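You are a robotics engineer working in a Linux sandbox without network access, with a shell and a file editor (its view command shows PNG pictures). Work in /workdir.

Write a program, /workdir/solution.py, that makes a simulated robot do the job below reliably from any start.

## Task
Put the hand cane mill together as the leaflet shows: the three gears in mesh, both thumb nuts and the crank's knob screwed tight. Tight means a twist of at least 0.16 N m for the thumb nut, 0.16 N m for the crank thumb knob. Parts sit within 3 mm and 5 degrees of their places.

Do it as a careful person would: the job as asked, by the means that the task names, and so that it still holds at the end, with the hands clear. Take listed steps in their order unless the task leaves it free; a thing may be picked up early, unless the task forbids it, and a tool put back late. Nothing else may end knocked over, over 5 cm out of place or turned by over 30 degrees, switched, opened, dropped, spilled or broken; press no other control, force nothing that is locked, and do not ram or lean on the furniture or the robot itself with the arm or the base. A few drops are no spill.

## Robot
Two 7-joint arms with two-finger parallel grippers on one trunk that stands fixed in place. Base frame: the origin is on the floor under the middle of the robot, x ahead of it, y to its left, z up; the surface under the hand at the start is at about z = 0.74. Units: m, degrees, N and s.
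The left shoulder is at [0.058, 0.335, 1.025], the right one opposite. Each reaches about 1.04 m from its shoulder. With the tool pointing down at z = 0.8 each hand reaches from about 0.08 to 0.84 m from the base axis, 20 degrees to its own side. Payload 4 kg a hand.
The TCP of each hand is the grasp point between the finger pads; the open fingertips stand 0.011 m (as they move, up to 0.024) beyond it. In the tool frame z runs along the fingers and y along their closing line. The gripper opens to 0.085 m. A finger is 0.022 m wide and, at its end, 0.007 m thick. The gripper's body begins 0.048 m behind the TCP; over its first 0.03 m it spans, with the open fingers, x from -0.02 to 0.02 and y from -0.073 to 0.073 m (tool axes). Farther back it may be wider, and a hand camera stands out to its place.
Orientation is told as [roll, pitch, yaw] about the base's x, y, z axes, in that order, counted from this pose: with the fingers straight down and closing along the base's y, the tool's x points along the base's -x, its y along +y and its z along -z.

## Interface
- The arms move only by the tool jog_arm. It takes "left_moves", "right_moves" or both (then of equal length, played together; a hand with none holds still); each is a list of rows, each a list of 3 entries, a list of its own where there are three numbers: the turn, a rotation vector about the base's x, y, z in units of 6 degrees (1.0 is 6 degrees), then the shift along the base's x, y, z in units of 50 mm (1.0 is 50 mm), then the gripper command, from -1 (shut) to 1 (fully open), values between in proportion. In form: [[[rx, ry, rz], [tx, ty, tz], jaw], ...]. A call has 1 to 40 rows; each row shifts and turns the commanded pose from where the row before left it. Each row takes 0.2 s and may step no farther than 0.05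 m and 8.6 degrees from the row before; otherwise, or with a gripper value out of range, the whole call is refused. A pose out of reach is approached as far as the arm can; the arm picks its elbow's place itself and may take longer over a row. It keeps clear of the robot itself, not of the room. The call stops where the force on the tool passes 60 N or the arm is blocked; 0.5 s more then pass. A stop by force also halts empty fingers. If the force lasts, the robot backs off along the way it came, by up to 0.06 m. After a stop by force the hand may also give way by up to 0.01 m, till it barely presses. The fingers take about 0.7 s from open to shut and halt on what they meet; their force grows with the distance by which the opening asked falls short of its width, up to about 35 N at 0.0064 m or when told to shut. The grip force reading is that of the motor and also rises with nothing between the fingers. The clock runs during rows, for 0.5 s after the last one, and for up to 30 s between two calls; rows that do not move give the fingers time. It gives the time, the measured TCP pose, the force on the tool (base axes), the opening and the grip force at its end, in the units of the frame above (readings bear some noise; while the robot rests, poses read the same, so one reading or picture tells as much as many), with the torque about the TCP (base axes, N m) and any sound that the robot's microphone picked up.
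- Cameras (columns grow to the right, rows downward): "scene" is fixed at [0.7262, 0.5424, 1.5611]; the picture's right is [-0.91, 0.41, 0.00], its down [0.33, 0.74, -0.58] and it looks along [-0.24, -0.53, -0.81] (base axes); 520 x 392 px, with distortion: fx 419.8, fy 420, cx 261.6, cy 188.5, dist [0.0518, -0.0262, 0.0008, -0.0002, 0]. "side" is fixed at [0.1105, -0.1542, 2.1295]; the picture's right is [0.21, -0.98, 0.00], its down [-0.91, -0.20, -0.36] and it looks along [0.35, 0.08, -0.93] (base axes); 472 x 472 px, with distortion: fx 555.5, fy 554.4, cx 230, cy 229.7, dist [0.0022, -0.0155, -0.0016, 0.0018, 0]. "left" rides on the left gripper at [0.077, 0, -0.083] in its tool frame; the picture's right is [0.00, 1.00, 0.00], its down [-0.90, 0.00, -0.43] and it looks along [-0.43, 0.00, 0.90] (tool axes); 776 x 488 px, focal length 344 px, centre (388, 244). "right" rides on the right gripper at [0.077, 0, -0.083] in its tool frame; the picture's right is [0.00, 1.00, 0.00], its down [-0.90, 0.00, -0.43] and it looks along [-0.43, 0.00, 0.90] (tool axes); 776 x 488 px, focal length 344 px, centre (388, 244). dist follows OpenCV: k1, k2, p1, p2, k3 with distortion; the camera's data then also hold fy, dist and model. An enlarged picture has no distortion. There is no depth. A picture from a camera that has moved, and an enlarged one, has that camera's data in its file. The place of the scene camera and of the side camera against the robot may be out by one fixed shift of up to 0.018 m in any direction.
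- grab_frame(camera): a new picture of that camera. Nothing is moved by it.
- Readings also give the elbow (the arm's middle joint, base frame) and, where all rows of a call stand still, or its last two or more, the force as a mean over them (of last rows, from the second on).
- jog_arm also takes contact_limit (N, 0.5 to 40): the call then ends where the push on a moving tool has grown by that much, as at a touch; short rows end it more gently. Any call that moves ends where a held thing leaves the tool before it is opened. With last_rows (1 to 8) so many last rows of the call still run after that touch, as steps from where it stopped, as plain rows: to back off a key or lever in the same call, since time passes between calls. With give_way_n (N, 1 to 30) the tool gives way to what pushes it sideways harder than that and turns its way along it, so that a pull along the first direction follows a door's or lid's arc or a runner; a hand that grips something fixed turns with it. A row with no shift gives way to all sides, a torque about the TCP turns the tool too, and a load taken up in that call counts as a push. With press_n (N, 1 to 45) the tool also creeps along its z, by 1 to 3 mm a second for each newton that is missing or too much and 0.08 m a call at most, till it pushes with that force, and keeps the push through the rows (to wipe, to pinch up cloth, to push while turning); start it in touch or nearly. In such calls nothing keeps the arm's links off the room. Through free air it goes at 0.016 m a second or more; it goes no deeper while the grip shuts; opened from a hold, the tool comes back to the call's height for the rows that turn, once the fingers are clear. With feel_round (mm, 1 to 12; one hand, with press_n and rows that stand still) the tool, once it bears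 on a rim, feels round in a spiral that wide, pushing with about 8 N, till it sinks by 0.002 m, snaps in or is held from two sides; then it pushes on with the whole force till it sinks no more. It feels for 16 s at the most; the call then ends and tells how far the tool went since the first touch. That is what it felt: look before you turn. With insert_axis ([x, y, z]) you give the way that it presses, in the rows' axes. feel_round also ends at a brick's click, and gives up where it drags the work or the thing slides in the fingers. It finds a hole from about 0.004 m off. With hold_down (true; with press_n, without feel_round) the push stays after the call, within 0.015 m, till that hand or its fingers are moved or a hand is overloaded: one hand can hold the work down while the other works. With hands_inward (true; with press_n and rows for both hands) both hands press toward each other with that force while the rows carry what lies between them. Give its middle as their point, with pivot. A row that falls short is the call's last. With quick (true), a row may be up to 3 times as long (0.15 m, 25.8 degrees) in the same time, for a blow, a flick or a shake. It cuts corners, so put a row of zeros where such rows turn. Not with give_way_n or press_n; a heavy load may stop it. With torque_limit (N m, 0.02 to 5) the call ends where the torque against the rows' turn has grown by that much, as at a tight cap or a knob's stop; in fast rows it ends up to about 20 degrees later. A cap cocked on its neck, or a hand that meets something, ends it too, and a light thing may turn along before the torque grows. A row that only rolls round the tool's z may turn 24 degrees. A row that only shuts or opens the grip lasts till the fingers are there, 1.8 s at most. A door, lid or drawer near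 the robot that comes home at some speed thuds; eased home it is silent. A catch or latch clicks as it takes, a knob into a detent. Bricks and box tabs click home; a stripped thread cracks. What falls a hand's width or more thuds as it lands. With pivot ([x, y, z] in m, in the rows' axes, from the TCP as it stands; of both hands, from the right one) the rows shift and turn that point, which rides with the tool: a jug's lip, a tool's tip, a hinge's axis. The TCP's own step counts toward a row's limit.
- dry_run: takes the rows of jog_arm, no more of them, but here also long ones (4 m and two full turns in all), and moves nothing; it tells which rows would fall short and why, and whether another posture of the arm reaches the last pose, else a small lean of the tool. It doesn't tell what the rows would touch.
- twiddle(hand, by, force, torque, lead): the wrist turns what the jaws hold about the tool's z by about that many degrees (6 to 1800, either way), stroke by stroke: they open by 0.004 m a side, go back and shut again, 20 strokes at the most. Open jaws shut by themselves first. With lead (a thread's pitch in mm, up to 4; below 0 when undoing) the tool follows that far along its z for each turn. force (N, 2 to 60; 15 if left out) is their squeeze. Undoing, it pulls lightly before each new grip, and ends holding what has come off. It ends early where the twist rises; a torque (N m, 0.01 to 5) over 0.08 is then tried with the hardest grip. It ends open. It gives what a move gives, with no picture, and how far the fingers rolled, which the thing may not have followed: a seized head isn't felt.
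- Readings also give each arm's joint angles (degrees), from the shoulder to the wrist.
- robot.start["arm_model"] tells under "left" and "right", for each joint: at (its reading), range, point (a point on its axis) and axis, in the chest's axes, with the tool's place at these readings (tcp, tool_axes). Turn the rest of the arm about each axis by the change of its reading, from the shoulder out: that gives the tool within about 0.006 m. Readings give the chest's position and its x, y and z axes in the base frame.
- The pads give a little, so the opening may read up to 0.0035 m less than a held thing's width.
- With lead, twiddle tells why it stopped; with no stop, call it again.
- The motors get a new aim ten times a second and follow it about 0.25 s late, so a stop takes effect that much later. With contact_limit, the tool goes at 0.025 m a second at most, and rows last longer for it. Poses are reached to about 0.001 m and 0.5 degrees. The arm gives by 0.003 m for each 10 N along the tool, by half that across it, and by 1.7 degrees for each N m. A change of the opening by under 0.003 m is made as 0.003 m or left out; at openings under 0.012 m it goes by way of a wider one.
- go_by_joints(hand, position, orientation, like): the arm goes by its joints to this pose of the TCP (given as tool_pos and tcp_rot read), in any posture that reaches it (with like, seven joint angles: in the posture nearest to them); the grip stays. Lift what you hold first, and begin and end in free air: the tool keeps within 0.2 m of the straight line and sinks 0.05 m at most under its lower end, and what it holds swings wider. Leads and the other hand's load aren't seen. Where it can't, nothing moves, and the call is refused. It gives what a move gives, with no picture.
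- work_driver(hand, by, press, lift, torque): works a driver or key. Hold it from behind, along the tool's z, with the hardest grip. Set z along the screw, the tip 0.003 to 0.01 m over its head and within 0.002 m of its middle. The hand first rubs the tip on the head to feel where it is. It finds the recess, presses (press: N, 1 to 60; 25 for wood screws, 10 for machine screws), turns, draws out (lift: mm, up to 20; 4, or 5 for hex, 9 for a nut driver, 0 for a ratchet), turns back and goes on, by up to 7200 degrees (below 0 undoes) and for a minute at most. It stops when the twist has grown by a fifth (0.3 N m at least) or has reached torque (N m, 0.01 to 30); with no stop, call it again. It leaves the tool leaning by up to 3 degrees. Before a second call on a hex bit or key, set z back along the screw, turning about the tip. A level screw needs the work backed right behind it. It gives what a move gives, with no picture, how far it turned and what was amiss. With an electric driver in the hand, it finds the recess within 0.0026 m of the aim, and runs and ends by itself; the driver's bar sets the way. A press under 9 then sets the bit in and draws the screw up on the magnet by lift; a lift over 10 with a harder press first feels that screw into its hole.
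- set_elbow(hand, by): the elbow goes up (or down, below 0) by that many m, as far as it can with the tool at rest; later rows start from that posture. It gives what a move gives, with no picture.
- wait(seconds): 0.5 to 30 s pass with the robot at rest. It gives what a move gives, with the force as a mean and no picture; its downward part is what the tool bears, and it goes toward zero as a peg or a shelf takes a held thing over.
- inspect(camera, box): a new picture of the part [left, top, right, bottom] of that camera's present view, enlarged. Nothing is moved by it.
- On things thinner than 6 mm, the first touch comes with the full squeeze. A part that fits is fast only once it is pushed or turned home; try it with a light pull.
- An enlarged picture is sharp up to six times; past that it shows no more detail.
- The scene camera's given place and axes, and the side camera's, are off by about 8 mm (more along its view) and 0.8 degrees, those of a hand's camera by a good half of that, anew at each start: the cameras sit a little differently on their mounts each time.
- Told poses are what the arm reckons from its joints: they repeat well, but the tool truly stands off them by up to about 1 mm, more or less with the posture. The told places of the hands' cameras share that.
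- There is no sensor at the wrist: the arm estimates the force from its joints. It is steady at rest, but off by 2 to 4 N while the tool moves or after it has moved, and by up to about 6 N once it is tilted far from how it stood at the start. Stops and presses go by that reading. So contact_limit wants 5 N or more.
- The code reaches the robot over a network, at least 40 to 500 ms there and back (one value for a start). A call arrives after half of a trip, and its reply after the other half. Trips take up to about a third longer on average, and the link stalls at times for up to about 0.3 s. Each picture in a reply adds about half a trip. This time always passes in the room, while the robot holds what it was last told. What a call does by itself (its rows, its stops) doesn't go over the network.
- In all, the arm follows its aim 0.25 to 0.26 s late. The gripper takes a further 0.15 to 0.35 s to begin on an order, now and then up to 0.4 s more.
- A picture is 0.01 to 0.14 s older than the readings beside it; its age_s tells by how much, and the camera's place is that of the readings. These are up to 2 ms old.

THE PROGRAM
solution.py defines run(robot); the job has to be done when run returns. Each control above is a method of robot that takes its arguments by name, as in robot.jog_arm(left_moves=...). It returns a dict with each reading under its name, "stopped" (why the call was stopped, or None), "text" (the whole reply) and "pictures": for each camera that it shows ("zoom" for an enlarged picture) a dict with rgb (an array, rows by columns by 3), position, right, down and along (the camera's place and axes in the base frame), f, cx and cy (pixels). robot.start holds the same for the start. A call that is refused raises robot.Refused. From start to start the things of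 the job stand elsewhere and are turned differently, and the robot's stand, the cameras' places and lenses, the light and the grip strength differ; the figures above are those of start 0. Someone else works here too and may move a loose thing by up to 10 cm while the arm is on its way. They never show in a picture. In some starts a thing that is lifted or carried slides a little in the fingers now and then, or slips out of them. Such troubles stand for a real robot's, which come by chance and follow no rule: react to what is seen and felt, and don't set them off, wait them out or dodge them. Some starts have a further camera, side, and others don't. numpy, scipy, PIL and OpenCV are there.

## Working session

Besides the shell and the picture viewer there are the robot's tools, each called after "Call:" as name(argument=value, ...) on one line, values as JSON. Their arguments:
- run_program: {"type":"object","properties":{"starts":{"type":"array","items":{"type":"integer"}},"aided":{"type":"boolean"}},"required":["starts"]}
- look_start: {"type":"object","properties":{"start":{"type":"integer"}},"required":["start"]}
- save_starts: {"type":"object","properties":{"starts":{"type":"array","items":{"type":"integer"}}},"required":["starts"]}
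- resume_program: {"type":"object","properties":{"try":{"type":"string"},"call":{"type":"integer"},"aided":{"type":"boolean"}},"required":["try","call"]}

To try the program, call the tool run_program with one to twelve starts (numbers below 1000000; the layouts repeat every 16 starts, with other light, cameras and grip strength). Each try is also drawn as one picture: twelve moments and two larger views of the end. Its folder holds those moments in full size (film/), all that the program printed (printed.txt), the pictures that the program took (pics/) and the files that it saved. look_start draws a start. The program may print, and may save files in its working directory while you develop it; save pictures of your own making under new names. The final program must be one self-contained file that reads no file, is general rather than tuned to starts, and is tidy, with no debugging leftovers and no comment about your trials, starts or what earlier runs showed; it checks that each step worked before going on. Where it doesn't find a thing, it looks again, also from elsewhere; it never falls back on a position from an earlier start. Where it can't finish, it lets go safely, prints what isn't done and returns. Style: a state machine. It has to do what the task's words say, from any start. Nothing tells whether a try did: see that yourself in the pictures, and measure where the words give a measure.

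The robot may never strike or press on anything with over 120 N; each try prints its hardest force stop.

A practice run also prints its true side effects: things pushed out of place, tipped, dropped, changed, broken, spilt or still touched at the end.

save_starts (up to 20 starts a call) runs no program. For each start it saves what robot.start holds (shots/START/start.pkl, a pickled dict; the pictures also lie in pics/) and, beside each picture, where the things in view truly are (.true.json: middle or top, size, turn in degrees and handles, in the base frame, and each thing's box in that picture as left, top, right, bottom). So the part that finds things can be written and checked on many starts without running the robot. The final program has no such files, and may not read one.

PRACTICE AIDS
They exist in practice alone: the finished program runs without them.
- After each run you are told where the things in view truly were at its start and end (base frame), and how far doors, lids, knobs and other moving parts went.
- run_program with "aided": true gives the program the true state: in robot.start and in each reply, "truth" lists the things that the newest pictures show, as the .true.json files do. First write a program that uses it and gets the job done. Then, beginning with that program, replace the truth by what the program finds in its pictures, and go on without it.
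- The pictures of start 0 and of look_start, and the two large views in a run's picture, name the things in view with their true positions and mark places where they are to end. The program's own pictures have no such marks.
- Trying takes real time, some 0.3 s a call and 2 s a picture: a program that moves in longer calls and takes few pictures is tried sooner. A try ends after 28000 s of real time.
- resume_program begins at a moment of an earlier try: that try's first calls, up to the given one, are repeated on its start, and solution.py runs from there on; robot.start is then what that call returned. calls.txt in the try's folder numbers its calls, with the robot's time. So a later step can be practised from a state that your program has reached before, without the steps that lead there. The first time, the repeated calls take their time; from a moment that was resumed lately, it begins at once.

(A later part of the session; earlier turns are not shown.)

```bash
cd /workdir && cat src/46_looking.py src/48_finding.py src/40_scene.py
```

```text
# ---------------------------------------------------------------- looking at a part closely

RESTING = stiffness((4, 4, 0.3), (0.15, 0.15, 10))
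OFFERED = stiffness(2, (1, 1, 3))


def refit(part, view, others, offered):
    """The pose of a part that lies about or is held out by the other hand, near where it is thought to be."""
    spins = (0, -4, 4, -8, 8) if part.kind.period else (0,)
    known, across = (OFFERED, view.camera.p - part.middle) if offered else (RESTING, UP)
    return align(part.shape, [part.pose.spun(spin) for spin in spins], [view.tinted(part.kind.looks.edge_tint)],
                 6 * MM, known, 3, others, across)


def refit_square(roller, shift, view, others):
    """A seated roller's pose, by the square end of its shaft."""
    shape, known = SQUARES[roller.kind], stiffness((0.6, 0.6, 0.4), (0.1, 0.1, 10))
    fits = [fit_pose(shape, roller.pose.shifted(shift).spun(spin), [view], known, 1.0, others)
            for spin in range(0, 90, 10)]
    return max(fits, key=lambda fit: fit.support)


def covered(shape, pose, view):
    """The share of a tinted view's colour that lies within the shape's outline."""
    if view.mask is None:
        return 1.0
    colour, inside = cv2.erode(view.mask, np.ones((9, 9))), np.zeros(view.mask.shape, np.uint8)
    cv2.fillConvexPoly(inside, cv2.convexHull(np.round(view.project(pose(shape.skin))).astype(np.int32)), 1)
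    return float((colour * inside).sum() / max(colour.sum(), 1))


def refit_held(part, tool, view):
    """The pose of a part between the pads: as it was, unless the picture shows that it slid down or swung."""
    view, closing = view.tinted(part.kind.looks.edge_tint), tool.R[:, 1]
    across = unit(np.cross(closing, part.pose.axis + 0.1 * tool.axis))
    axes = np.column_stack([across, closing, np.cross(across, closing)])
    pinch, skew = tool((0, 0, 0.01)), angle_between(closing, part.pose.axis) - 90

    def fits(poses, shift_mm, turn_degrees, start_mm):
        known = stiffness(shift_mm, turn_degrees, axes)
        return [fit_pose(part.shape, pose, [view], known, start_mm) for pose in poses]

    def rating(fit, doubt):
        return (fit.support + fit.weakest) / 2 * covered(part.shape, fit.pose, view) - doubt

    righted = [part.pose.turned(turn(across, -share * skew), pinch) for share in (0.5, 1) if 2 < abs(skew) < 15]
    same = fits([part.pose, *righted], (0.5, 0.3, 0.5), (0.3, 0.5, 1.5), 0.6)
    down = unit(closing * closing[2] - UP + 0.05 * tool.axis)
    slid = fits([part.pose.shifted(down * way * MM) for way in range(3, 20, 2)], (1, 0.3, 1), (0.3, 1.5, 1.5), 0.8)
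    swings = [part.pose.turned(turn(closing, swing), pinch) for swing in range(-24, 25, 2)]
    edges = EdgeMap(view, np.linalg.norm(part.middle - view.camera.p), 0.5 * MM)
    placings = best_placings([edges], part.shape, swings, grid_shifts(12 * MM, MM) @ axes[:, [0, 2, 1]].T, 4, 2 * MM)
    swung = fits([pose for _, pose in placings], (2, 0.5, 2), (1, 3, 5), 1.0)
    ratings = ([rating(fit, 0) for fit in same]
               + [rating(fit, 0.03 + 2 * part.pose.gap(fit.pose)[0]) for fit in slid]
               + [rating(fit, 0.08 + 0.004 * angle_between(fit.pose.axis, part.pose.axis)) for fit in swung])
    best = (same + slid + swung)[int(np.argmax(ratings))]
    DEV.log('   held', int(np.argmax(ratings)), 'ratings', np.array(ratings), 'best', best.support, best.count, (best.pose.p - part.pose.p) @ tool.R * 1000, rotvec(best.pose.R @ part.pose.R.T) @ tool.R)  #DEV
    return best


def sitting(scene, part, seat, entry, views):
    """How the part sits on the mill: in its seat, unless the views clearly show it higher."""
    mill, others, aligned = scene.mill(), scene.occluders(part), []
    for view in views:
        fit = fit_pose(mill, scene.base, [view], stiffness((0.8, 0.8, 0.5), 0.03), 1.2, [(part.shape, seat)])
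        aligned.append(view.shifted(scene.base.p - fit.pose.p).tinted(part.kind.looks.edge_tint))
    known = stiffness((0.4, 0.4, 0.8), (0.7, 0.7, 5))
    home, *higher = [fit_pose(part.shape, seat.raised(height * MM), aligned, known, 1.0, others)
                     for height in np.arange(0, min(entry, 24) + 3, 3)]
    best = max(higher, key=lambda fit: fit.support)
    DEV.log('sitting', home.support, home.count, (home.pose.p - seat.p) * 1000, 'yaw', home.pose.yaw, 'higher', best.support, (best.pose.p - seat.p) * 1000); [DEV.show('check', v, [(part.shape, home.pose)], others) for v in aligned]  #DEV
    return best if best.support > 1.12 * home.support + 0.02 else home

# ---------------------------------------------------------------- finding the parts

LOOSE = stiffness((4, 4, 2), (5, 5, 10))
MOST_OVERLAP = 4 * MM
SURE, FAINT = 0.42, 0.27
Finding = collections.namedtuple("Finding", "score evidence kind pose")


def resting(shape, R):
    """The shape turned by R, with its lowest point level with the origin and its middle above it."""
    return Pose((*(-R @ shape.middle)[:2], -(shape.skin @ R[2]).min()), R)


@functools.lru_cache(maxsize=None)
def attitudes(kind, tilt, spins=(0,), spacing=3.5 * MM):
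    """The part resting at this tilt in all headings, its ends that far apart from one to the next."""
    step = np.degrees(spacing / kind.shape.radius)
    if tilt % 180:
        headings = np.linspace(0, 360, int(360 * np.sin(np.radians(tilt)) ** 0.5 / step), endpoint=False)
        turns = [turn_z(a) @ turn((1, 0, 0), tilt) @ turn_z(b) for a in headings for b in spins]
    else:
        spins = np.arange(0, kind.period, step) if kind.period > 90 else spins
        turns = [turn((1, 0, 0), tilt) @ turn_z(spin) for spin in spins]
    return [resting(kind.shape, R) for R in turns]


def lying(kind):
    return [attitudes(kind, tilt, kind.looks.spins) for tilt in kind.looks.rests]


def leaning(kind):
    return [attitudes(kind, tilt, kind.looks.spins) for tilt in kind.looks.leans]


def tumbled(kind):
    """However the part may have come to rest after a fall, against the mill or on it."""
    step = max(9, int(np.degrees(5 * MM / kind.shape.radius)))
    if kind.period <= 90:
        return [attitudes(kind, tilt, kind.looks.spins[::2]) for tilt in range(step, 176, step)]
    last = 176 if kind is GUIDE else 120 if kind is CRANK else 80
    return [attitudes(kind, tilt, (spin,), 5 * MM)
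            for tilt in range(step, last, step) for spin in range(0, kind.period, 30)]


def footings(scene, top, step, slack, near=None):
    """A grid of the places on a top that are within slack of lying open, all or those near = (spot, radius)."""
    x, y = np.meshgrid(np.arange(*top.x, step / MM), np.arange(*top.y, step / MM))
    spots = scene.base(np.column_stack([x.ravel(), y.ravel(), np.full(x.size, top.z)]) * MM)
    if near:
        spots = spots[np.linalg.norm((spots - near[0])[:, :2], axis=1) < near[1]]
    probes = [(0, 0, 3 * MM)] + [(*turn_z(a)[0, :2] * slack, 3 * MM) for a in range(0, 360, 90)]
    return spots[np.any([scene.depth(spots + probe, scene.fixed[:3]) < 0 for probe in probes], 0)]


def likely_poses(scene, kind, maps, ways, step, near):
    """Poses in which the part's edges and colour roughly agree with the pictures, with their scores."""
    found = []
    for top in scene.tops():
        grid = footings(scene, top, step, 0.7 * kind.shape.radius, near)
        for poses in ways(kind) if len(grid) else ():
            rise = poses[0](kind.shape.middle)
            seeing = np.array([m.lookup(m.free, grid + rise) for m in maps])
            blobs = sum(m.lookup(m.blobs(kind.looks.tint), grid + rise) / 100 for m in maps)
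            likely = np.flatnonzero(blobs > 0.45 * np.maximum(seeing.sum(0), 1))
            likely = likely[scene.depth(grid[likely] + rise, scene.things()) < 0]
            tiles = np.floor((grid[likely, :2] - (near[0][:2] - near[1] if near else 0)) / 0.06) @ (1, 1000)
            for tile in np.unique(tiles):
                members = likely[tiles == tile]
                centre = grid[members].mean(0)
                watching = [m for m, share in zip(maps, seeing[:, members].mean(1)) if share > 0.3]
                watching.sort(key=lambda m: np.linalg.norm(m.view.camera.p - centre))
                found += best_placings(watching[:5], kind.shape, [pose.shifted(centre) for pose in poses],
                                       grid[members] - centre, 2, 3 * step)
    return sorted(found, key=lambda entry: -entry[0])


def colour_share(kind, pose, views, others):
    P, matches = pose(kind.shape.flesh), [np.zeros(1)]
    for view in views:
        u, v = view.project(P[view.shows(P, others)]).round().astype(int).T
        matches.append(kind.looks.tint.match(view.hsv[v, u]))
    return float(np.concatenate(matches).mean())


def at_rest(scene, kind, pose):
    """The pose made exact, if it is nearly one in which the part lies on a level top."""
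    tilt = min(kind.looks.rests, key=lambda rest: abs(rest - pose.tilt))
    if abs(tilt - pose.tilt) > np.degrees(1.5 * MM / kind.shape.radius) + 1:
        return None
    axis = unit(pose.axis * [1, 1, 0]) * np.sin(np.radians(tilt)) + UP * np.cos(np.radians(tilt))
    pose = pose.turned(shortest_turn(pose.axis, axis), pose(kind.shape.middle))
    bottom = pose(kind.shape.skin)[:, 2].min() - scene.base.p[2]
    gap = min((top.z * MM - bottom for top in scene.tops()), key=abs)
    return pose.raised(gap) if abs(gap) < 3 * MM else None


def judge(scene, kind, pose, views, end_mm):
    """Fit a likely pose closely, and rate it by its edges, its colour and the room that it has."""
    others, middle = scene.occluders(), pose(kind.shape.middle)
    views = sorted((view for view in views if view.shows(pose(kind.shape.flesh)).mean() > 0.3),
                   key=lambda view: np.linalg.norm(view.camera.p - middle))[:5]
    edges = [view.tinted(kind.looks.edge_tint) for view in views]
    fit = fit_pose(kind.shape, pose, edges, LOOSE, 2.0, others, end_mm=end_mm)
    rest = at_rest(scene, kind, fit.pose)
    if rest:
        fit = fit_pose(kind.shape, rest, edges, RESTING, 0.8, others, end_mm=end_mm)
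    score = (max(min(fit.support, fit.weakest / 0.8) - (0 if rest else 0.03), 0)
             * min(1, 0.1 + 1.5 * colour_share(kind, fit.pose, views, others))
             * min(1, 0.4 + 0.3 * sum(view.shows(fit.pose(kind.shape.flesh), others).mean() for view in views))
             * min(1, fit.count / 60) * np.interp(scene.overlap(kind, fit.pose), (MM, MOST_OVERLAP), (1, 0.5), right=0))
    return Finding(score, (score - 0.2) * fit.count, kind, fit.pose)


def findings(scene, kind, maps, ways, step, count, near=None, end_mm=0.5):
    """The likeliest few poses, several to a place, fitted closely."""
    chosen, most_rivals = [], count if near and near[1] < FAR else 6 if ways is tumbled else 3
    for _, pose in likely_poses(scene, kind, maps, ways, step, near):
        middle = pose(kind.shape.middle)
        rivals = [other for other in chosen if np.linalg.norm(other(kind.shape.middle) - middle) < 20 * MM]
        if len(chosen) < count and len(rivals) < most_rivals:
            chosen.append(pose)
    return [judge(scene, kind, pose, [m.view for m in maps], end_mm) for pose in chosen]


def find_leaflet(scene, views):
    """The leaflet on its stand behind the board; where it doesn't show, all that room counts as taken."""
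    maps = [EdgeMap(view, 0.33, 2.5 * MM) for view in views]
    found = []
    for corner, x, y in itertools.product(LEAFLET_CORNERS, (188, 252, 316), range(-128, 129, 64)):
        poses = [scene.base @ at_mm(x, y, TABLE_TOP.z, yaw) for yaw in range(-36, 37, 2)]
        found += best_placings(maps, corner, poses, grid_shifts(32 * MM, 4 * MM), 3, 12 * MM)
    fits = [fit_pose(LEAFLET, pose, views, stiffness((5, 5, 0.3), (0.1, 0.1, 2)), 5, end_mm=0.8)
            for _, pose in sorted(found, key=lambda entry: -entry[0])[:16]]
    fit = max(fits, key=lambda fit: fit.support)
    DEV.log('leaflet', fit.support, scene.base.local(fit.pose.p) * 1000, fit.pose.yaw)  #DEV
    return Thing(LEAFLET, fit.pose, 5) if fit.support > 0.45 else Thing(BACKGROUND, scene.base, 5)


def find_cloths(scene, views):
    """Boxes round the orange patches on the table that are too large for a part."""
    x, y = np.meshgrid(np.arange(*TABLE_TOP.x, 5), np.arange(TABLE_TOP.y[0] - 100, TABLE_TOP.y[1], 5))
    grid = np.column_stack([x.ravel(), y.ravel(), np.full(x.size, TABLE_TOP.z + 15)])
    P, votes, seeing = scene.base(grid * MM), np.zeros(len(grid)), np.zeros(len(grid))
    for view in views:
        seen = view.shows(P)
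        u, v = view.project(P[seen]).round().astype(int).T
        votes[seen] += ORANGE.match(view.hsv[v, u])
        seeing += seen
    mask = (votes > 0.5 * np.maximum(seeing, 1)).reshape(x.shape).astype(np.uint8)
    mask = cv2.morphologyEx(cv2.morphologyEx(mask, cv2.MORPH_CLOSE, np.ones((3, 3))), cv2.MORPH_OPEN, np.ones((7, 7)))
    count, labels = cv2.connectedComponents(mask)
    cloths = []
    for patch in (grid[labels.ravel() == label, :2] for label in range(1, count)):
        if len(patch) * 5 * 5 > 80 * 80:
            middle, (length, width), yaw = cv2.minAreaRect(patch.astype(np.float32))
            shape = box_shape((-length / 2, length / 2), (-width / 2, width / 2), (0, 50))
            cloths.append(Thing(shape, scene.base @ at_mm(*middle, TABLE_TOP.z, yaw), 1))
            DEV.log('cloth', np.array(middle), length, width, yaw)  #DEV
    return cloths


def sort_rollers(scene, views):
    """Call that one of the loose rollers long which the long shape suits best."""
    def gain(part):
        rest = scene.without(part)
        return np.diff([judge(rest, kind, part.pose, views, 0.5).evidence for kind in (SHORT_ROLLER, LONG_ROLLER)])[0]

    for long in scene.loose(LONG_ROLLER):
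        long.trade_kinds(max([long] + scene.loose(SHORT_ROLLER), key=gain))


def adopt(scene, found, least):
    """Take the best findings for the missing parts, as far as they are rated above least and have room."""
    for score, _, kind, pose in sorted(found, key=lambda finding: -finding.score):
        if score > least and scene.missing(kind) and scene.overlap(kind, pose) < MOST_OVERLAP:
            scene.parts.append(Part(kind, pose))
            DEV.log('found', kind.name, score, pose(kind.shape.middle) * 1000, 'tilt', pose.tilt)  #DEV


def find_parts(scene, views, least, near=None):
    """Add those of the missing parts that are rated above least, and return all the findings.

    near = (spot, radius) searches only there, but harder.
    """
    def doubted(finding):
        middle = finding.pose(finding.kind.shape.middle)
        refuted = sum(np.linalg.norm(part.middle - middle) < 8 * MM for part in scene.vacated)
        return finding._replace(score=finding.score * 0.75 ** refuted)

    maps, signs = [EdgeMap(view, view.camera.p[2] - TABLE_HEIGHT, 1.4 * MM) for view in views], []
    for family in FAMILIES:
        found = []
        for ways in (lying, leaning, tumbled) if near else (lying, leaning):
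            for kind in filter(scene.missing, family):
                step = 4 * MM if kind.shape.radius > 50 * MM else 3 * MM
                count = 3 * scene.missing(kind) + (12 if ways is tumbled else 5)
                found += map(doubted, findings(scene, kind, maps, ways, step, count, near))
                DEV.log('  search', kind.name, ways.__name__, np.array(sorted((f.score for f in found), reverse=True)[:10]), 'cpu %.0f' % (time.process_time() - DEV.t0))  #DEV
            adopt(scene, found, SURE)
        adopt(scene, found, least)
        signs += found
    sort_rollers(scene, views)
    return signs


def forget_absent(scene, views):
    """Forget the loose parts that the views should show but don't, and tell whether there were any."""
    absent = []
    for part in scene.loose(*KINDS):
        others = scene.occluders(part)
        clear = [view for view in views if view.shows(part.pose(part.shape.flesh), others).mean() > 0.8
                 and np.linalg.norm(view.camera.p - part.middle) < 0.45]
        if len(clear) > 1:
            edges = [view.tinted(part.kind.looks.edge_tint) for view in clear]
            fit = fit_pose(part.shape, part.pose, edges, stiffness(1.5, 2), 1.5, others, end_mm=0.5)
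            if fit.support < 0.2 or colour_share(part.kind, fit.pose, clear, others) < 0.2:
                absent.append(part)
                DEV.log('absent', part.kind.name, part.middle * 1000, fit.support, colour_share(part.kind, fit.pose, clear, others))  #DEV
    for part in absent:
        scene.forget(part)
    return bool(absent)


def with_square(finding, kind, views, others):
    """The finding as a part of this kind, turned to where its square shows and rated by that square."""
    pose, known = finding.pose, stiffness(0.3, (0.1, 0.1, 0.3 if kind is GEAR else 8), finding.pose.R)
    fits = [fit_pose(SQUARES[kind], pose.spun(spin), views, known, 0.8, others)
            for spin in range(0, 90, 30 if kind is GEAR else 10)]
    best = max(fits, key=lambda fit: fit.support)
    DEV.log('   squares', kind.name, np.array([f.support for f in fits]))  #DEV
    return Finding(finding.score, best.support, kind, pose.spun(Pose(R=pose.R.T @ best.pose.R).yaw))


def end_for_end(pose, height):
    return pose @ Pose(2 * height * MM * UP, turn((1, 0, 0), 180))


def identify(scene, part, views):
    """What lies where the part is thought to be, and exactly how, by close views of that place."""
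    scene, family = scene.without(part), next(family for family in FAMILIES if part.kind in family)
    maps = [EdgeMap(view, np.linalg.norm(view.camera.p - part.middle), 0.8 * MM) for view in views]
    near = part.middle, (18 if part.kind in ROLLERS else 9) * MM
    found = [judge(scene, kind, part.pose, views, 0.2) for kind in family]
    for ways in lying, leaning, tumbled:
        if ways is not tumbled or max(finding.score for finding in found) < 0.55:
            for kind in family:
                found += findings(scene, kind, maps, ways, 1.8 * MM, 4, near, 0.2)
    enough = 0.9 * max(finding.score for finding in found)
    best = max((finding for finding in found if finding.score >= enough), key=lambda finding: finding.evidence)
    DEV.log('   identify', ' | '.join('%s %.2f %.0f t%.0f' % (f.kind.name[0], f.score, f.evidence, f.pose.tilt) for f in sorted(found, key=lambda f: -f.score)[:7]))  #DEV
    if best.kind in SQUARES:
        ways = [best]
        if best.kind in ROLLERS and 25 < best.pose.tilt < 155:
            ways.append(judge(scene, SHORT_ROLLER, end_for_end(best.pose, 46), views, 0.2))
        best = max((with_square(way, kind, views, scene.occluders()) for way in ways for kind in family),
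                   key=lambda finding: finding.evidence + finding.score + 0.04 * (finding.kind is part.kind))
    if best.kind is SLEEVE and dot(best.pose.axis, UP - 0.5 * unit(best.pose.p * [1, 1, 0])) < 0:
        best = best._replace(pose=end_for_end(best.pose, 35))
    return best
# ---------------------------------------------------------------- what stands where

FAR = 30 * MM

Top = collections.namedtuple("Top", "z x y")
TABLE_TOP = Top(-30, (-440, 340), (-560, 620))
BOARD_TOP = Top(-22, (-170, 149), (-400, 400))
RAIL_TOPS = Top(-14, (55, 125), (-329, -201))
BASE_TOP = Top(0, (-68, 68), (-104, 104))
MILL_TOPS = ((BUSH, Top(8, (-60, 60), (-75, 75))), (SHORT_ROLLER, Top(68, (-55, 55), (-95, 95))),
             (BRIDGE, Top(80, (-35, 35), (-98, 98))), (GEAR, Top(92, (-50, 50), (-95, 95))),
             (GEAR, Top(104, (-40, 40), (-55, 55))), (CRANK, Top(115, (0, 36), (-80, 70))))


class Thing:
    """A shape at its place; the hands keep margin (mm) away from it."""

    def __init__(self, shape, pose, margin):
        self.shape, self.pose, self.margin = shape, pose, margin * MM

    @property
    def middle(self):
        return self.pose(self.shape.middle)

    def distance(self, P):
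        """The least distance of the points from this thing, counted up to FAR."""
        hull = self.pose(self.shape.hull)
        P = P[P[:, 2] < hull[:, 2].max() + FAR]
        P = P[((P > hull.min(0) - FAR) & (P < hull.max(0) + FAR)).all(1)]
        return min(self.shape.distance(self.pose.local(P)).min(), FAR) if len(P) else FAR


class Part(Thing):
    def __init__(self, kind, pose):
        super().__init__(kind.shape, pose, kind.margin)
        self.kind, self.step, self.tight = kind, None, False

    def trade_kinds(self, other):
        self.kind, other.kind = other.kind, self.kind
        self.shape, other.shape = self.kind.shape, other.kind.shape


def over_seat(part, seat):
    return np.hypot(*(part.pose.p - seat.p)[:2]) < 8 * MM and part.pose.tilt < 25


def crowding(P, things, least=1.0):
    """A cost for how near the points come to the things; infinite within that share of a thing's margin."""
    cost = 0.0
    for thing in things:
        margins = thing.distance(P) / thing.margin
        if margins < least:
            return np.inf
        cost += 4 * max(0.0, 3 - margins) ** 2 + 200 * max(0.0, 1 - margins)
    return cost


class Scene:
    """The base with its board and table, the parts, and whatever else is in the way."""

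    def __init__(self, base):
        self.base = base
        self.table, self.board = Thing(TABLE, base, 0.7), Thing(BOARD, base, 0.7)
        self.fixed = [self.table, self.board, Thing(BASE, base, 1.0), Thing(FIXTURES, base, 1.0)]
        self.clutter, self.parts, self.vacated = [], [], []

    def things(self, *without):
        return [thing for thing in self.fixed + self.clutter + self.parts if thing not in without]

    def loose(self, *kinds):
        return [part for part in self.parts if part.kind in kinds and part.step is None]

    def strays(self, kind):
        """The loose parts of this kind that lie on the mill."""
        return [part for part in self.loose(kind)
                if (np.abs(self.base.local(part.middle)[:2]) < np.array([BASE_TOP.x[1], BASE_TOP.y[1]]) * MM).all()]

    def forget(self, part):
        """Note that the part is not where it was thought to be."""
        self.parts.remove(part)
        self.vacated.append(part)

    def seated(self):
        return [part for part in self.parts if part.step is not None]

    def seated_at(self, step):
        return next((part for part in self.parts if part.step is step), None)

    def roller_under(self, seat):
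        rollers = [part for part in self.seated() if part.kind in ROLLERS]
        return min(rollers, key=lambda roller: np.linalg.norm(roller.pose.p - seat.p), default=None)

    def keying(self, seat):
        """The turn from its seat with which a square bore meets the roller under it."""
        roller = self.roller_under(seat)
        return wrap(roller.pose.yaw - seat.yaw, 90) if roller else 0.0

    def tops(self):
        """The level tops that a part can come to lie on, in the base's frame."""
        fitted = [part.kind for part in self.seated()]
        return [TABLE_TOP, BOARD_TOP, RAIL_TOPS, BASE_TOP] + [top for kind, top in MILL_TOPS if kind in fitted]

    def depth(self, P, things):
        """How deep each point lies inside the things (below 0 outside them)."""
        return -np.min([thing.shape.distance(thing.pose.local(P)) for thing in things], 0)

    def overlap(self, kind, pose):
        """How deep a part in this pose would reach into anything else; infinite if its middle is taken."""
        solid = [thing for thing in self.things() if thing.shape is not FIXTURES]
        depth = self.depth(pose(np.vstack([kind.shape.middle, kind.shape.skin, kind.shape.flesh])), solid)
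        return depth.max() if depth[0] < 0 else np.inf

    def missing(self, kind):
        return kind.count - sum(part.kind is kind for part in self.parts)

    def without(self, part):
        scene = copy.copy(self)
        scene.parts = [other for other in self.parts if other is not part]
        return scene

    def mill(self):
        """The base with all that sits on it, in the base's frame."""
        return Assembly([(BASE, Pose())]
                        + [(part.shape, self.base.inverse() @ part.pose) for part in self.seated()])

    def occluders(self, *without):
        return [(thing.shape, thing.pose) for thing in self.things(self.table, self.board, *without)]
```

```bash
cd /workdir && cat src/30_vision.py src/36_kinds.py
```

```text
# ---------------------------------------------------------------- fitting shapes to pictures

GRAIN = 64
HSV_STEPS = np.float32([360, 1, 1]) / 255


def nearest_rotation(M):
    u, _, vt = np.linalg.svd(M)
    return u @ vt


def sample(image, uv, interpolation=cv2.INTER_LINEAR):
    """The image's values at points given as an array of shape (rows, columns, 2)."""
    return cv2.remap(image, np.ascontiguousarray(uv, np.float32), None, interpolation)


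class Tint:
    """A range of colours: a hue with its spread (degrees), and ranges of saturation and brightness."""

    def __init__(self, hue=0, spread=360, saturation=(0, 1), value=(0, 1)):
        self.hue, self.spread, self.saturation, self.value = hue, spread, saturation, value

    def match(self, hsv):
        hue, *levels = np.moveaxis(hsv * HSV_STEPS, -1, 0)
        match = np.clip(3 - 2 * np.abs(wrap(hue - self.hue)) / self.spread, 0, 1)
        for level, (low, high) in zip(levels, (self.saturation, self.value)):
            match = match * np.clip(1 + np.minimum(level - low, high - level) / 0.1, 0, 1)
        return match.astype(np.float32)


class Mount:
    """How a hand's camera truly sits, as against its told place, and the gains that undo its colour cast."""

    gains = np.ones(3, np.float32)

    def __init__(self):
        self.error = Pose()


class View:
    """One picture of a hand's camera, with whatever stood in the way when it was taken."""

    def __init__(self, picture, mount, blockers=()):
        self.rgb, self.mount, self.blockers = picture["rgb"], mount, list(blockers)
        axes = np.column_stack([picture["right"], picture["down"], picture["along"]])
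        self.told = Pose(picture["position"], nearest_rotation(axes))
        self.f, self.centre = picture["f"], np.array([picture["cx"], picture["cy"]]) - 0.5
        self.size, self.mask = np.array(self.rgb.shape[1::-1]), None

    @property
    def camera(self):
        return self.told @ self.mount.error

    def slopes(self):
        """Colour gradients along the picture's columns and rows, in GRAIN units to its grain."""
        tones = cv2.GaussianBlur(np.sqrt(self.rgb.astype(np.float32) + 12), (0, 0), 0.9)
        gx, gy = cv2.Sobel(tones, -1, 1, 0), cv2.Sobel(tones, -1, 0, 1)
        grain = max(float(np.median(np.linalg.norm(gx[::4, ::4], axis=2))), 0.2)
        return [np.round(slope * (GRAIN / grain)).astype(np.int16) for slope in (gx, gy)]

    def hsv(self):
        smooth = cv2.GaussianBlur(self.rgb * self.mount.gains + 3, (0, 0), 0.8)
        return np.round(cv2.cvtColor(np.minimum(smooth / 258, 1), cv2.COLOR_RGB2HSV) / HSV_STEPS).astype(np.uint8)

    def shifted(self, by):
        view = copy.copy(self)
        view.told, view.blockers = self.told.shifted(by), [(shape, pose.shifted(by)) for shape, pose in self.blockers]
        return view

    def tinted(self, tint):
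        """This view with only those edges left that border on the given colours."""
        if tint is None:
            return self
        mask = cv2.dilate(tint.match(self.hsv), np.ones((7, 7)))
        slopes = [(slope * mask[..., None]).astype(np.int16) for slope in self.slopes]
        view = copy.copy(self)
        view.mask, view.slopes = mask, slopes
        return view

    def project(self, P):
        C = self.camera.local(P)
        return self.centre + self.f * C[..., :2] / np.maximum(C[..., 2:], 1e-4)

    def inside(self, uv, margin=3):
        return ((uv > margin) & (uv < self.size - 1 - margin)).all(-1)

    def on_level(self, uv, z):
        """The points at height z that show at these pixels."""
        camera = self.camera
        xy = (np.asarray(uv, float) - self.centre) / self.f
        rays = np.concatenate([xy, np.ones_like(xy[..., :1])], -1) @ camera.R.T
        return camera.p + rays * ((z - camera.p[2]) / np.minimum(rays[..., 2:], -1e-6))

    def shows(self, P, others=()):
        """Which of the points are in the picture and not behind something."""
        seen, eye = self.inside(self.project(P)), self.camera.p
        for shape, pose in self.blockers + list(others):
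            if not seen.any():
                break
            rays, to_middle = unit(P[seen] - eye), pose(shape.middle) - eye
            if np.linalg.norm(np.cross(rays, to_middle), axis=1).min() < shape.radius:
                seen[seen] = ~shape.hides(pose.local(P[seen]), pose.local(eye))
        return seen

    def visible_edges(self, shape, pose, others=()):
        points, tangents = shape.edges(pose.local(self.camera.p))
        seen = self.shows(pose(points), [(shape, pose), *others])
        return points[seen], tangents[seen]


class Matches:
    """The steps in brightness that lie across a shape's edges in one view."""

    CHOICES = 4

    def __init__(self, view, shape, pose, reach, others=()):
        self.view = view
        points, tangents = view.visible_edges(shape, pose, others)
        uv = view.project(pose(points))
        along = view.project(pose(points + tangents * 0.2 * MM)) - uv
        depth = view.camera.local(pose(points))[:, 2]
        keep = np.linalg.norm(along, axis=1) > 0.25 * 0.2 * MM * view.f / depth
        self.points, self.uv, along = points[keep], uv[keep], unit(along[keep])
        self.normal = along[:, ::-1] * [1, -1]
        self.count = len(self.points)
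        if self.count:
            self.pixel = float(np.median(depth)) / view.f
            self.find_steps(along, int(np.clip(reach / self.pixel, 4, 60)))

    def find_steps(self, along, reach):
        offsets = np.arange(-reach, reach + 1)
        line = self.uv[:, None] + offsets[:, None] * self.normal[:, None]
        gx, gy = (sum(sample(g, line + s * along[:, None]) / np.float32(3 * GRAIN) for s in (-1.3, 0, 1.3))
                  for g in self.view.slopes)
        nx, ny = self.normal[:, 0, None, None], self.normal[:, 1, None, None]
        across = np.linalg.norm(gx * nx + gy * ny, axis=2)
        askew = np.linalg.norm(gy * nx - gx * ny, axis=2)
        before, here, after = across[:, :-2], across[:, 1:-1], across[:, 2:]
        clean = np.maximum(here - 1.6 * askew[:, 1:-1] - 1.5, 0)
        strength = np.where((here > before) & (here >= after), clean / (clean + 2.5), 0)
        place = offsets[1:-1] + 0.5 * (after - before) / np.maximum(2 * here - before - after, 1e-6)
        order = np.argsort(-strength * (1 - 0.4 * np.abs(offsets[1:-1]) / reach), 1)[:, :self.CHOICES]
        self.offsets = np.take_along_axis(place, order, 1)
        self.strength = np.take_along_axis(strength, order, 1)

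    def residuals(self, pose, tolerance):
        """Per edge point: the way to its likeliest step in m, and the weight of that match."""
        moved = ((self.view.project(pose(self.points)) - self.uv) * self.normal).sum(1)
        misses = (self.offsets - moved[:, None]) * self.pixel
        weights = self.strength * np.exp(-0.5 * (misses / max(tolerance, 0.8 * self.pixel)) ** 2)
        best = np.arange(self.count), weights.argmax(1)
        return misses[best], weights[best]

    def jacobian(self, pose):
        """How shifts and turns of the shape show across its edges."""
        camera, P = self.view.camera, pose(self.points)
        C = camera.local(P)
        slope = np.column_stack([self.normal, -(self.normal * C[:, :2]).sum(1) / C[:, 2]])
        slope = slope * (self.pixel * self.view.f / C[:, 2:]) @ camera.R.T
        return np.hstack([slope, np.cross(P - pose.p, slope)])

    def noise(self, tolerance):
        return np.sqrt(max(self.count / 60, 1)) * max(tolerance / 2, 0.4 * self.pixel)


def nudged(pose, step):
    return Pose(pose.p + step[:3], Rotation.from_rotvec(step[3:]).as_matrix() @ pose.R)


def difference(pose, origin):
    return np.concatenate([pose.p - origin.p, np.radians(rotvec(pose.R @ origin.R.T))])


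def stiffness(shift_mm, turn_degrees, axes=np.eye(3)):
    """The inverse covariance of a pose that is known to these deviations along these axes."""
    K = np.zeros((6, 6))
    K[:3, :3] = axes @ np.diag((np.ones(3) * shift_mm * MM) ** -2) @ axes.T
    K[3:, 3:] = axes @ np.diag(np.radians(np.ones(3) * turn_degrees) ** -2) @ axes.T
    return K


def stages(start_mm, end_mm=0.15):
    n = max(2, int(np.ceil(np.log(start_mm / end_mm) / np.log(2.2))) + 1)
    return np.geomspace(start_mm, end_mm, n) * MM


Fit = collections.namedtuple("Fit", "pose support weakest count")
HEADINGS = np.array([turn_z(degrees)[:2, 0] for degrees in range(0, 180, 20)])


def rated(matches, pose, tolerance):
    """How far the pictures bear out the edge points in view: all of them, and those of the weakest direction."""
    borne, weakest, count = 0.0, 0.0, sum(m.count for m in matches)
    for m in matches:
        weights, facing = m.residuals(pose, tolerance)[1], (m.normal @ HEADINGS.T) ** 4
        borne += weights.sum() / count
        weakest += (weights @ facing / (facing.sum(0) + 1e-6)).min() * m.count / count
    return Fit(pose, borne, weakest, count)


def fit_pose(shape, pose, views, known, start_mm=2.0, others=(), end_mm=0.15):
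    """Move a shape until its edges lie on those in the views; known holds it near where it starts."""
    prior, matches = pose, []
    for tolerance in stages(start_mm, end_mm):
        matches = [m for m in (Matches(v, shape, pose, 2.5 * tolerance, others) for v in views)
                   if m.count]
        for _ in range(4):
            H, g = known.copy(), -known @ difference(pose, prior)
            for m in matches:
                misses, weights = m.residuals(pose, tolerance)
                J = m.jacobian(pose)
                weighted = J.T * (weights / m.noise(tolerance) ** 2)
                H += weighted @ J
                g += weighted @ misses
            pose = nudged(pose, np.linalg.solve(H, g))
    return rated(matches, pose, max(2 * end_mm, 0.3) * MM)


# ---------------------------------------------------------------- kinds of part and the leaflet's steps

Grip = collections.namedtuple("Grip", "tool hold width cost opening")
ALL_ROUND = range(0, 360, 15)
ANY_PITCH = sorted({sign * pitch for sign in (-1, 1)
                    for pitch in (0, 4, 7, 10, 15, 22, 30, 38, 45, 60, 75, 90, 105, 120, 135, 150, 165, 180)})[1:]
SMALL_PITCH = (0, -5, 5, -10, 10, -20, 20)
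SIDEWAYS = (-105, -90, -75, -60, 60, 75, 90, 105)
SIDE_ROOM, LEAST_SIDE_ROOM = 5, 2.5
LETTING_GO = 3
MAKESHIFT = 320


def grips(point, width, depth, spins=ALL_ROUND, pitches=ANY_PITCH, rolls=(0,), cost=0, aside=0):
    """Ways to pinch a part at a point, with the fingertips reaching past it by depth (mm).

    A pitch turns the tool about its closing line; a roll has the pads meet the faces askew.
    """
    found, point, offset = [], np.array(point) * MM, np.array([aside, 0, depth - tip_reach(width)]) * MM
    for spin, pitch, roll in itertools.product(spins, pitches, rolls):
        R = turn_z(spin) @ turn((0, 1, 0), pitch) @ DOWN
        tool = Pose(point + R @ offset, R).turned(turn(R[:, 0], roll), point)
        found.append(Grip(tool, tool.inverse(), width, cost + 2 * abs(roll), width + 2 * SIDE_ROOM))
    return found


def face_grips(point, width, depth, cost=MAKESHIFT, asides=(0,)):
    """Ways to pinch a part by two faces that lie across its axis."""
    lengthwise = Pose(np.array(point) * MM, turn((1, 0, 0), 90))
    return [grip._replace(tool=lengthwise @ grip.tool, hold=grip.hold @ lengthwise.inverse())
            for aside in asides
            for grip in grips((0, 0, 0), width, depth, (0, 180), range(0, 360, 10), cost=cost, aside=aside)]


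def corner_grips(point, width, spins=ALL_ROUND):
    """Ways to pinch a part with the corners of the pads, where the hand has to lean past something."""
    return [grip for aside in (-7, 7)
            for grip in grips(point, width, 2, spins, ALL_ROUND, cost=MAKESHIFT + 10, aside=aside)]


class Looks:
    """How a kind of part shows when it lies about.

    rests: the tilts (degrees) in which it lies on a level top; leans: further tilts, against an edge
    spins: the turns about its own axis that a search has to tell apart
    faint: whether its edges have to be picked out by its colour
    """

    def __init__(self, tint, rests, leans, spins=(0,), faint=False):
        self.tint, self.rests, self.leans, self.spins = tint, rests, leans, spins
        self.edge_tint = tint if faint else None


class Kind:
    """One kind of part.

    period: the turn about its axis after which it looks the same (0 for a round part)
    drop: from how far above its seat (mm) it may be let go
    margin: how far the hands keep away from it while it lies about (mm)
    """

    def __init__(self, name, shape, count, looks, grips, period=0, drop=0, margin=2.5, heavy=False):
        self.name, self.shape, self.count, self.looks, self.grips = name, shape, count, looks, grips
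        self.period, self.drop, self.margin, self.heavy = period, drop, margin, heavy
        self.tools = Pose.stack([grip.tool for grip in grips])
        self.holds = Pose.stack([grip.hold for grip in grips])
        self.costs = np.array([grip.cost for grip in grips], float)

    @functools.lru_cache(maxsize=None)
    def admits(self, index):
        """Whether the part leaves the opened gripper room to come to this grip."""
        grip = self.grips[index]
        skin = gripper_shape(grip.opening).skin
        if any(self.shape.distance(grip.tool.backed(d * MM)(skin)).min() < MM for d in (0, 20)):
            return False
        return self.shape.distance(grip.hold.inverse()(gripper_shape(grip.width).skin)).min() > -0.7 * MM


def roller_grips(square_middle):
    """By the square, by the neck, across the drum, or by the drum's two end faces."""
    return (grips((0, 0, square_middle), 10, 7, range(0, 360, 90), cost=4) + grips((0, 0, 84), 14, 5)
            + grips((0, 0, 47), 44, 12, cost=6) + grips((0, 0, 47), 44, 7, range(0, 360, 10), SIDEWAYS, cost=12)
            + face_grips((0, 0, 46), 60, -9.5, cost=16))


def thumb_grips(head_middle, top):
    return (grips((0, 0, head_middle), 30, 6) + grips((0, 0, head_middle), 30, 2, cost=8)
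            + corner_grips((0, 0, head_middle), 30) + face_grips((0, 0, top / 2), top, 0))


RED, GREEN, ORANGE = Tint(3, 18, (0.3, 1)), Tint(138, 25, (0.3, 1)), Tint(28, 14, (0.6, 1))
BRASS, STEEL, BLACK = Tint(38, 22, (0.3, 1)), Tint(saturation=(0, 0.2), value=(0.3, 1)), Tint(value=(0, 0.33))
ROLLER_LOOKS = Looks(STEEL, (0, 90), (74, 82, 98, 106))
THUMB_LEANS = (15, 30, 45, 60, 75, 90, 120, 145, 165)

GUIDE = Kind("cane guide", guide_shape(), 1, Looks(RED, (0, 90), (60, 75, 105, 120), faint=True),
             grips((0, 0, 53), 6, 8, (0, 180)) + grips((0, 0, 48), 32, 8, (90, 270), cost=6)
             + grips((0, 0, 11), 6, 8, (0, 180), cost=15)
             + [grip for z in (31, 14, 48) for depth in (2, 0.7)
                for grip in grips((0, 0, z), 32, depth, (90, 270), cost=21 - 3 * depth + 0.2 * abs(z - 31))]
             + corner_grips((0, 0, 31), 32, (90, 270)) + face_grips((0, 0, 31), 62, 1, asides=(0, -8, 8)),
             period=180, drop=2)
BUSH = Kind("bronze bush", bush_shape(), 3, Looks(BRASS, (0, 180, 70, 90), (18, 36, 54, 112, 135, 160)),
            grips((0, 0, 15.5), 28, 6) + grips((0, 0, 15.5), 28, 2.5, cost=5) + grips((0, 0, 5.5), 20, 3.5, cost=8)
            + corner_grips((0, 0, 15.5), 28) + corner_grips((0, 0, 5.5), 20) + face_grips((0, 0, 9.75), 20, -2),
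            drop=5)
SHORT_ROLLER = Kind("short roller", roller_shape(110), 2, ROLLER_LOOKS, roller_grips(100), 90, 3, 5, heavy=True)
LONG_ROLLER = Kind("long roller", roller_shape(122.5, 134), 1, ROLLER_LOOKS, roller_grips(110), 90, 3, 5, heavy=True)
SLEEVE = Kind("spacer sleeve", sleeve_shape(), 2, Looks(BLACK, (0, 90), (70, 80)),
              grips((0, 0, 58), 18, 9) + grips((0, 0, 35), 18, 7, cost=6) + grips((0, 0, 12), 18, 9, cost=6)
              + [grip for z in (58, 35, 12) for grip in grips((0, 0, z), 18, 4, ALL_ROUND, SIDEWAYS, cost=18)]
              + corner_grips((0, 0, 35), 18) + face_grips((0, 0, 35), 70, 2),
              drop=12, margin=4)
BRIDGE = Kind("mill bridge", bridge_shape(), 1, Looks(GREEN, (0,), (8, 16), (0, 90, 180, 270)),
              grips((0, 0, 5), 58, 4.5, (90, 270), SMALL_PITCH, (0, -4, 4, -7, 7, -10, 10))
              + grips((0, 0, 5), 58, 2, (90, 270), SMALL_PITCH, (0, -4, 4), cost=10)
              + [grip for y in (-50, 0, 50)
                 for grip in corner_grips((0, y, 5), 58, (90, 270)) + face_grips((0, y, 5), 10, -15)],
              period=360, drop=6)
NUT = Kind("thumb nut", thumb_shape(14.8, 8, 4, 14, 4.3), 2, Looks(STEEL, (0, 180), THUMB_LEANS), thumb_grips(9, 14))
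GEAR = Kind("brass gear", gear_shape(), 3, Looks(BRASS, (0, 180), (14, 28, 45, 90, 145, 165), (0, 7.5, 15, 22.5)),
            grips((0, 0, 16), 22, 4.5) + grips((0, 0, 16), 22, 1, cost=8)
            + grips((0, 0, 5), 54, 4, range(0, 360, 30), cost=20)
            + corner_grips((0, 0, 16), 22) + corner_grips((0, 0, 5), 54, range(0, 360, 30))
            + face_grips((0, 0, 5), 10, -14),
            period=90, drop=3)
CRANK = Kind("mill crank", crank_shape(), 1, Looks(STEEL, (0,), (15, 80, 95), (90, 270)),
             grips((0, 0, 6), 24, 4.5, (90, 270), SMALL_PITCH, (0, -4, 4))
             + grips((0, 28, 7), 16, 4, (90, 270), cost=20) + grips((0, -35, 7), 16, 4, (90, 270), cost=30)
             + grips((*HANDLE, 40), 18, 9, (0, 180), cost=40) + corner_grips((*HANDLE, 35), 18)
             + [grip for y in (-48, -30, 28) for grip in face_grips((0, y, 7.35), 7, 6)],
             period=360, drop=2)
KNOB = Kind("crank thumb knob", thumb_shape(15.15, 8.5, 6, 18, 3.4), 1, Looks(BLACK, (0, 180), THUMB_LEANS),
            thumb_grips(12, 18))

ROLLERS, KEYED, THREADED = [LONG_ROLLER, SHORT_ROLLER], [GEAR, CRANK], [NUT, KNOB]
FAMILIES = ([BRIDGE], [GEAR], [GUIDE], [BUSH], [SLEEVE], ROLLERS, [CRANK], [KNOB], [NUT])
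KINDS = [kind for family in FAMILIES for kind in family]
SQUARES = {SHORT_ROLLER: square_shape(110), LONG_ROLLER: square_shape(122.5, 134), GEAR: gear_bore_shape()}

# seat: the part's place on the base; entry: how far above it (mm) the part first meets the mill;
# period: the turn about its axis after which the seat is the same (0 where any turn will do).
Step = collections.namedtuple("Step", "kind seat entry period")

STEPS = (
    [Step(GUIDE, SLOT, 10, 180)]
    + [Step(BUSH, at_mm(*at, -11.5), 11.5, 0) for at in HOLES]
    + [Step(kind, at_mm(*at, -8), 16, 0) for kind, at in zip((SHORT_ROLLER, SHORT_ROLLER, LONG_ROLLER), HOLES)]
    + [Step(SLEEVE, at_mm(*at, 0), 98, 0) for at in STUDS]
    + [Step(BRIDGE, at_mm(0, 0, 70), 56, 360)]
    + [Step(NUT, at_mm(*at, 80), 18, 0) for at in STUDS]
    + [Step(GEAR, at_mm(*at, 82, yaw), entry, 90) for at, yaw, entry in zip(HOLES[::-1], (0, 24.5, 5.5), (44, 20, 20))]
    + [Step(CRANK, at_mm(*HOLES[2], 104), 22, 360), Step(KNOB, at_mm(*HOLES[2], 116), 10, 0)]
)
```

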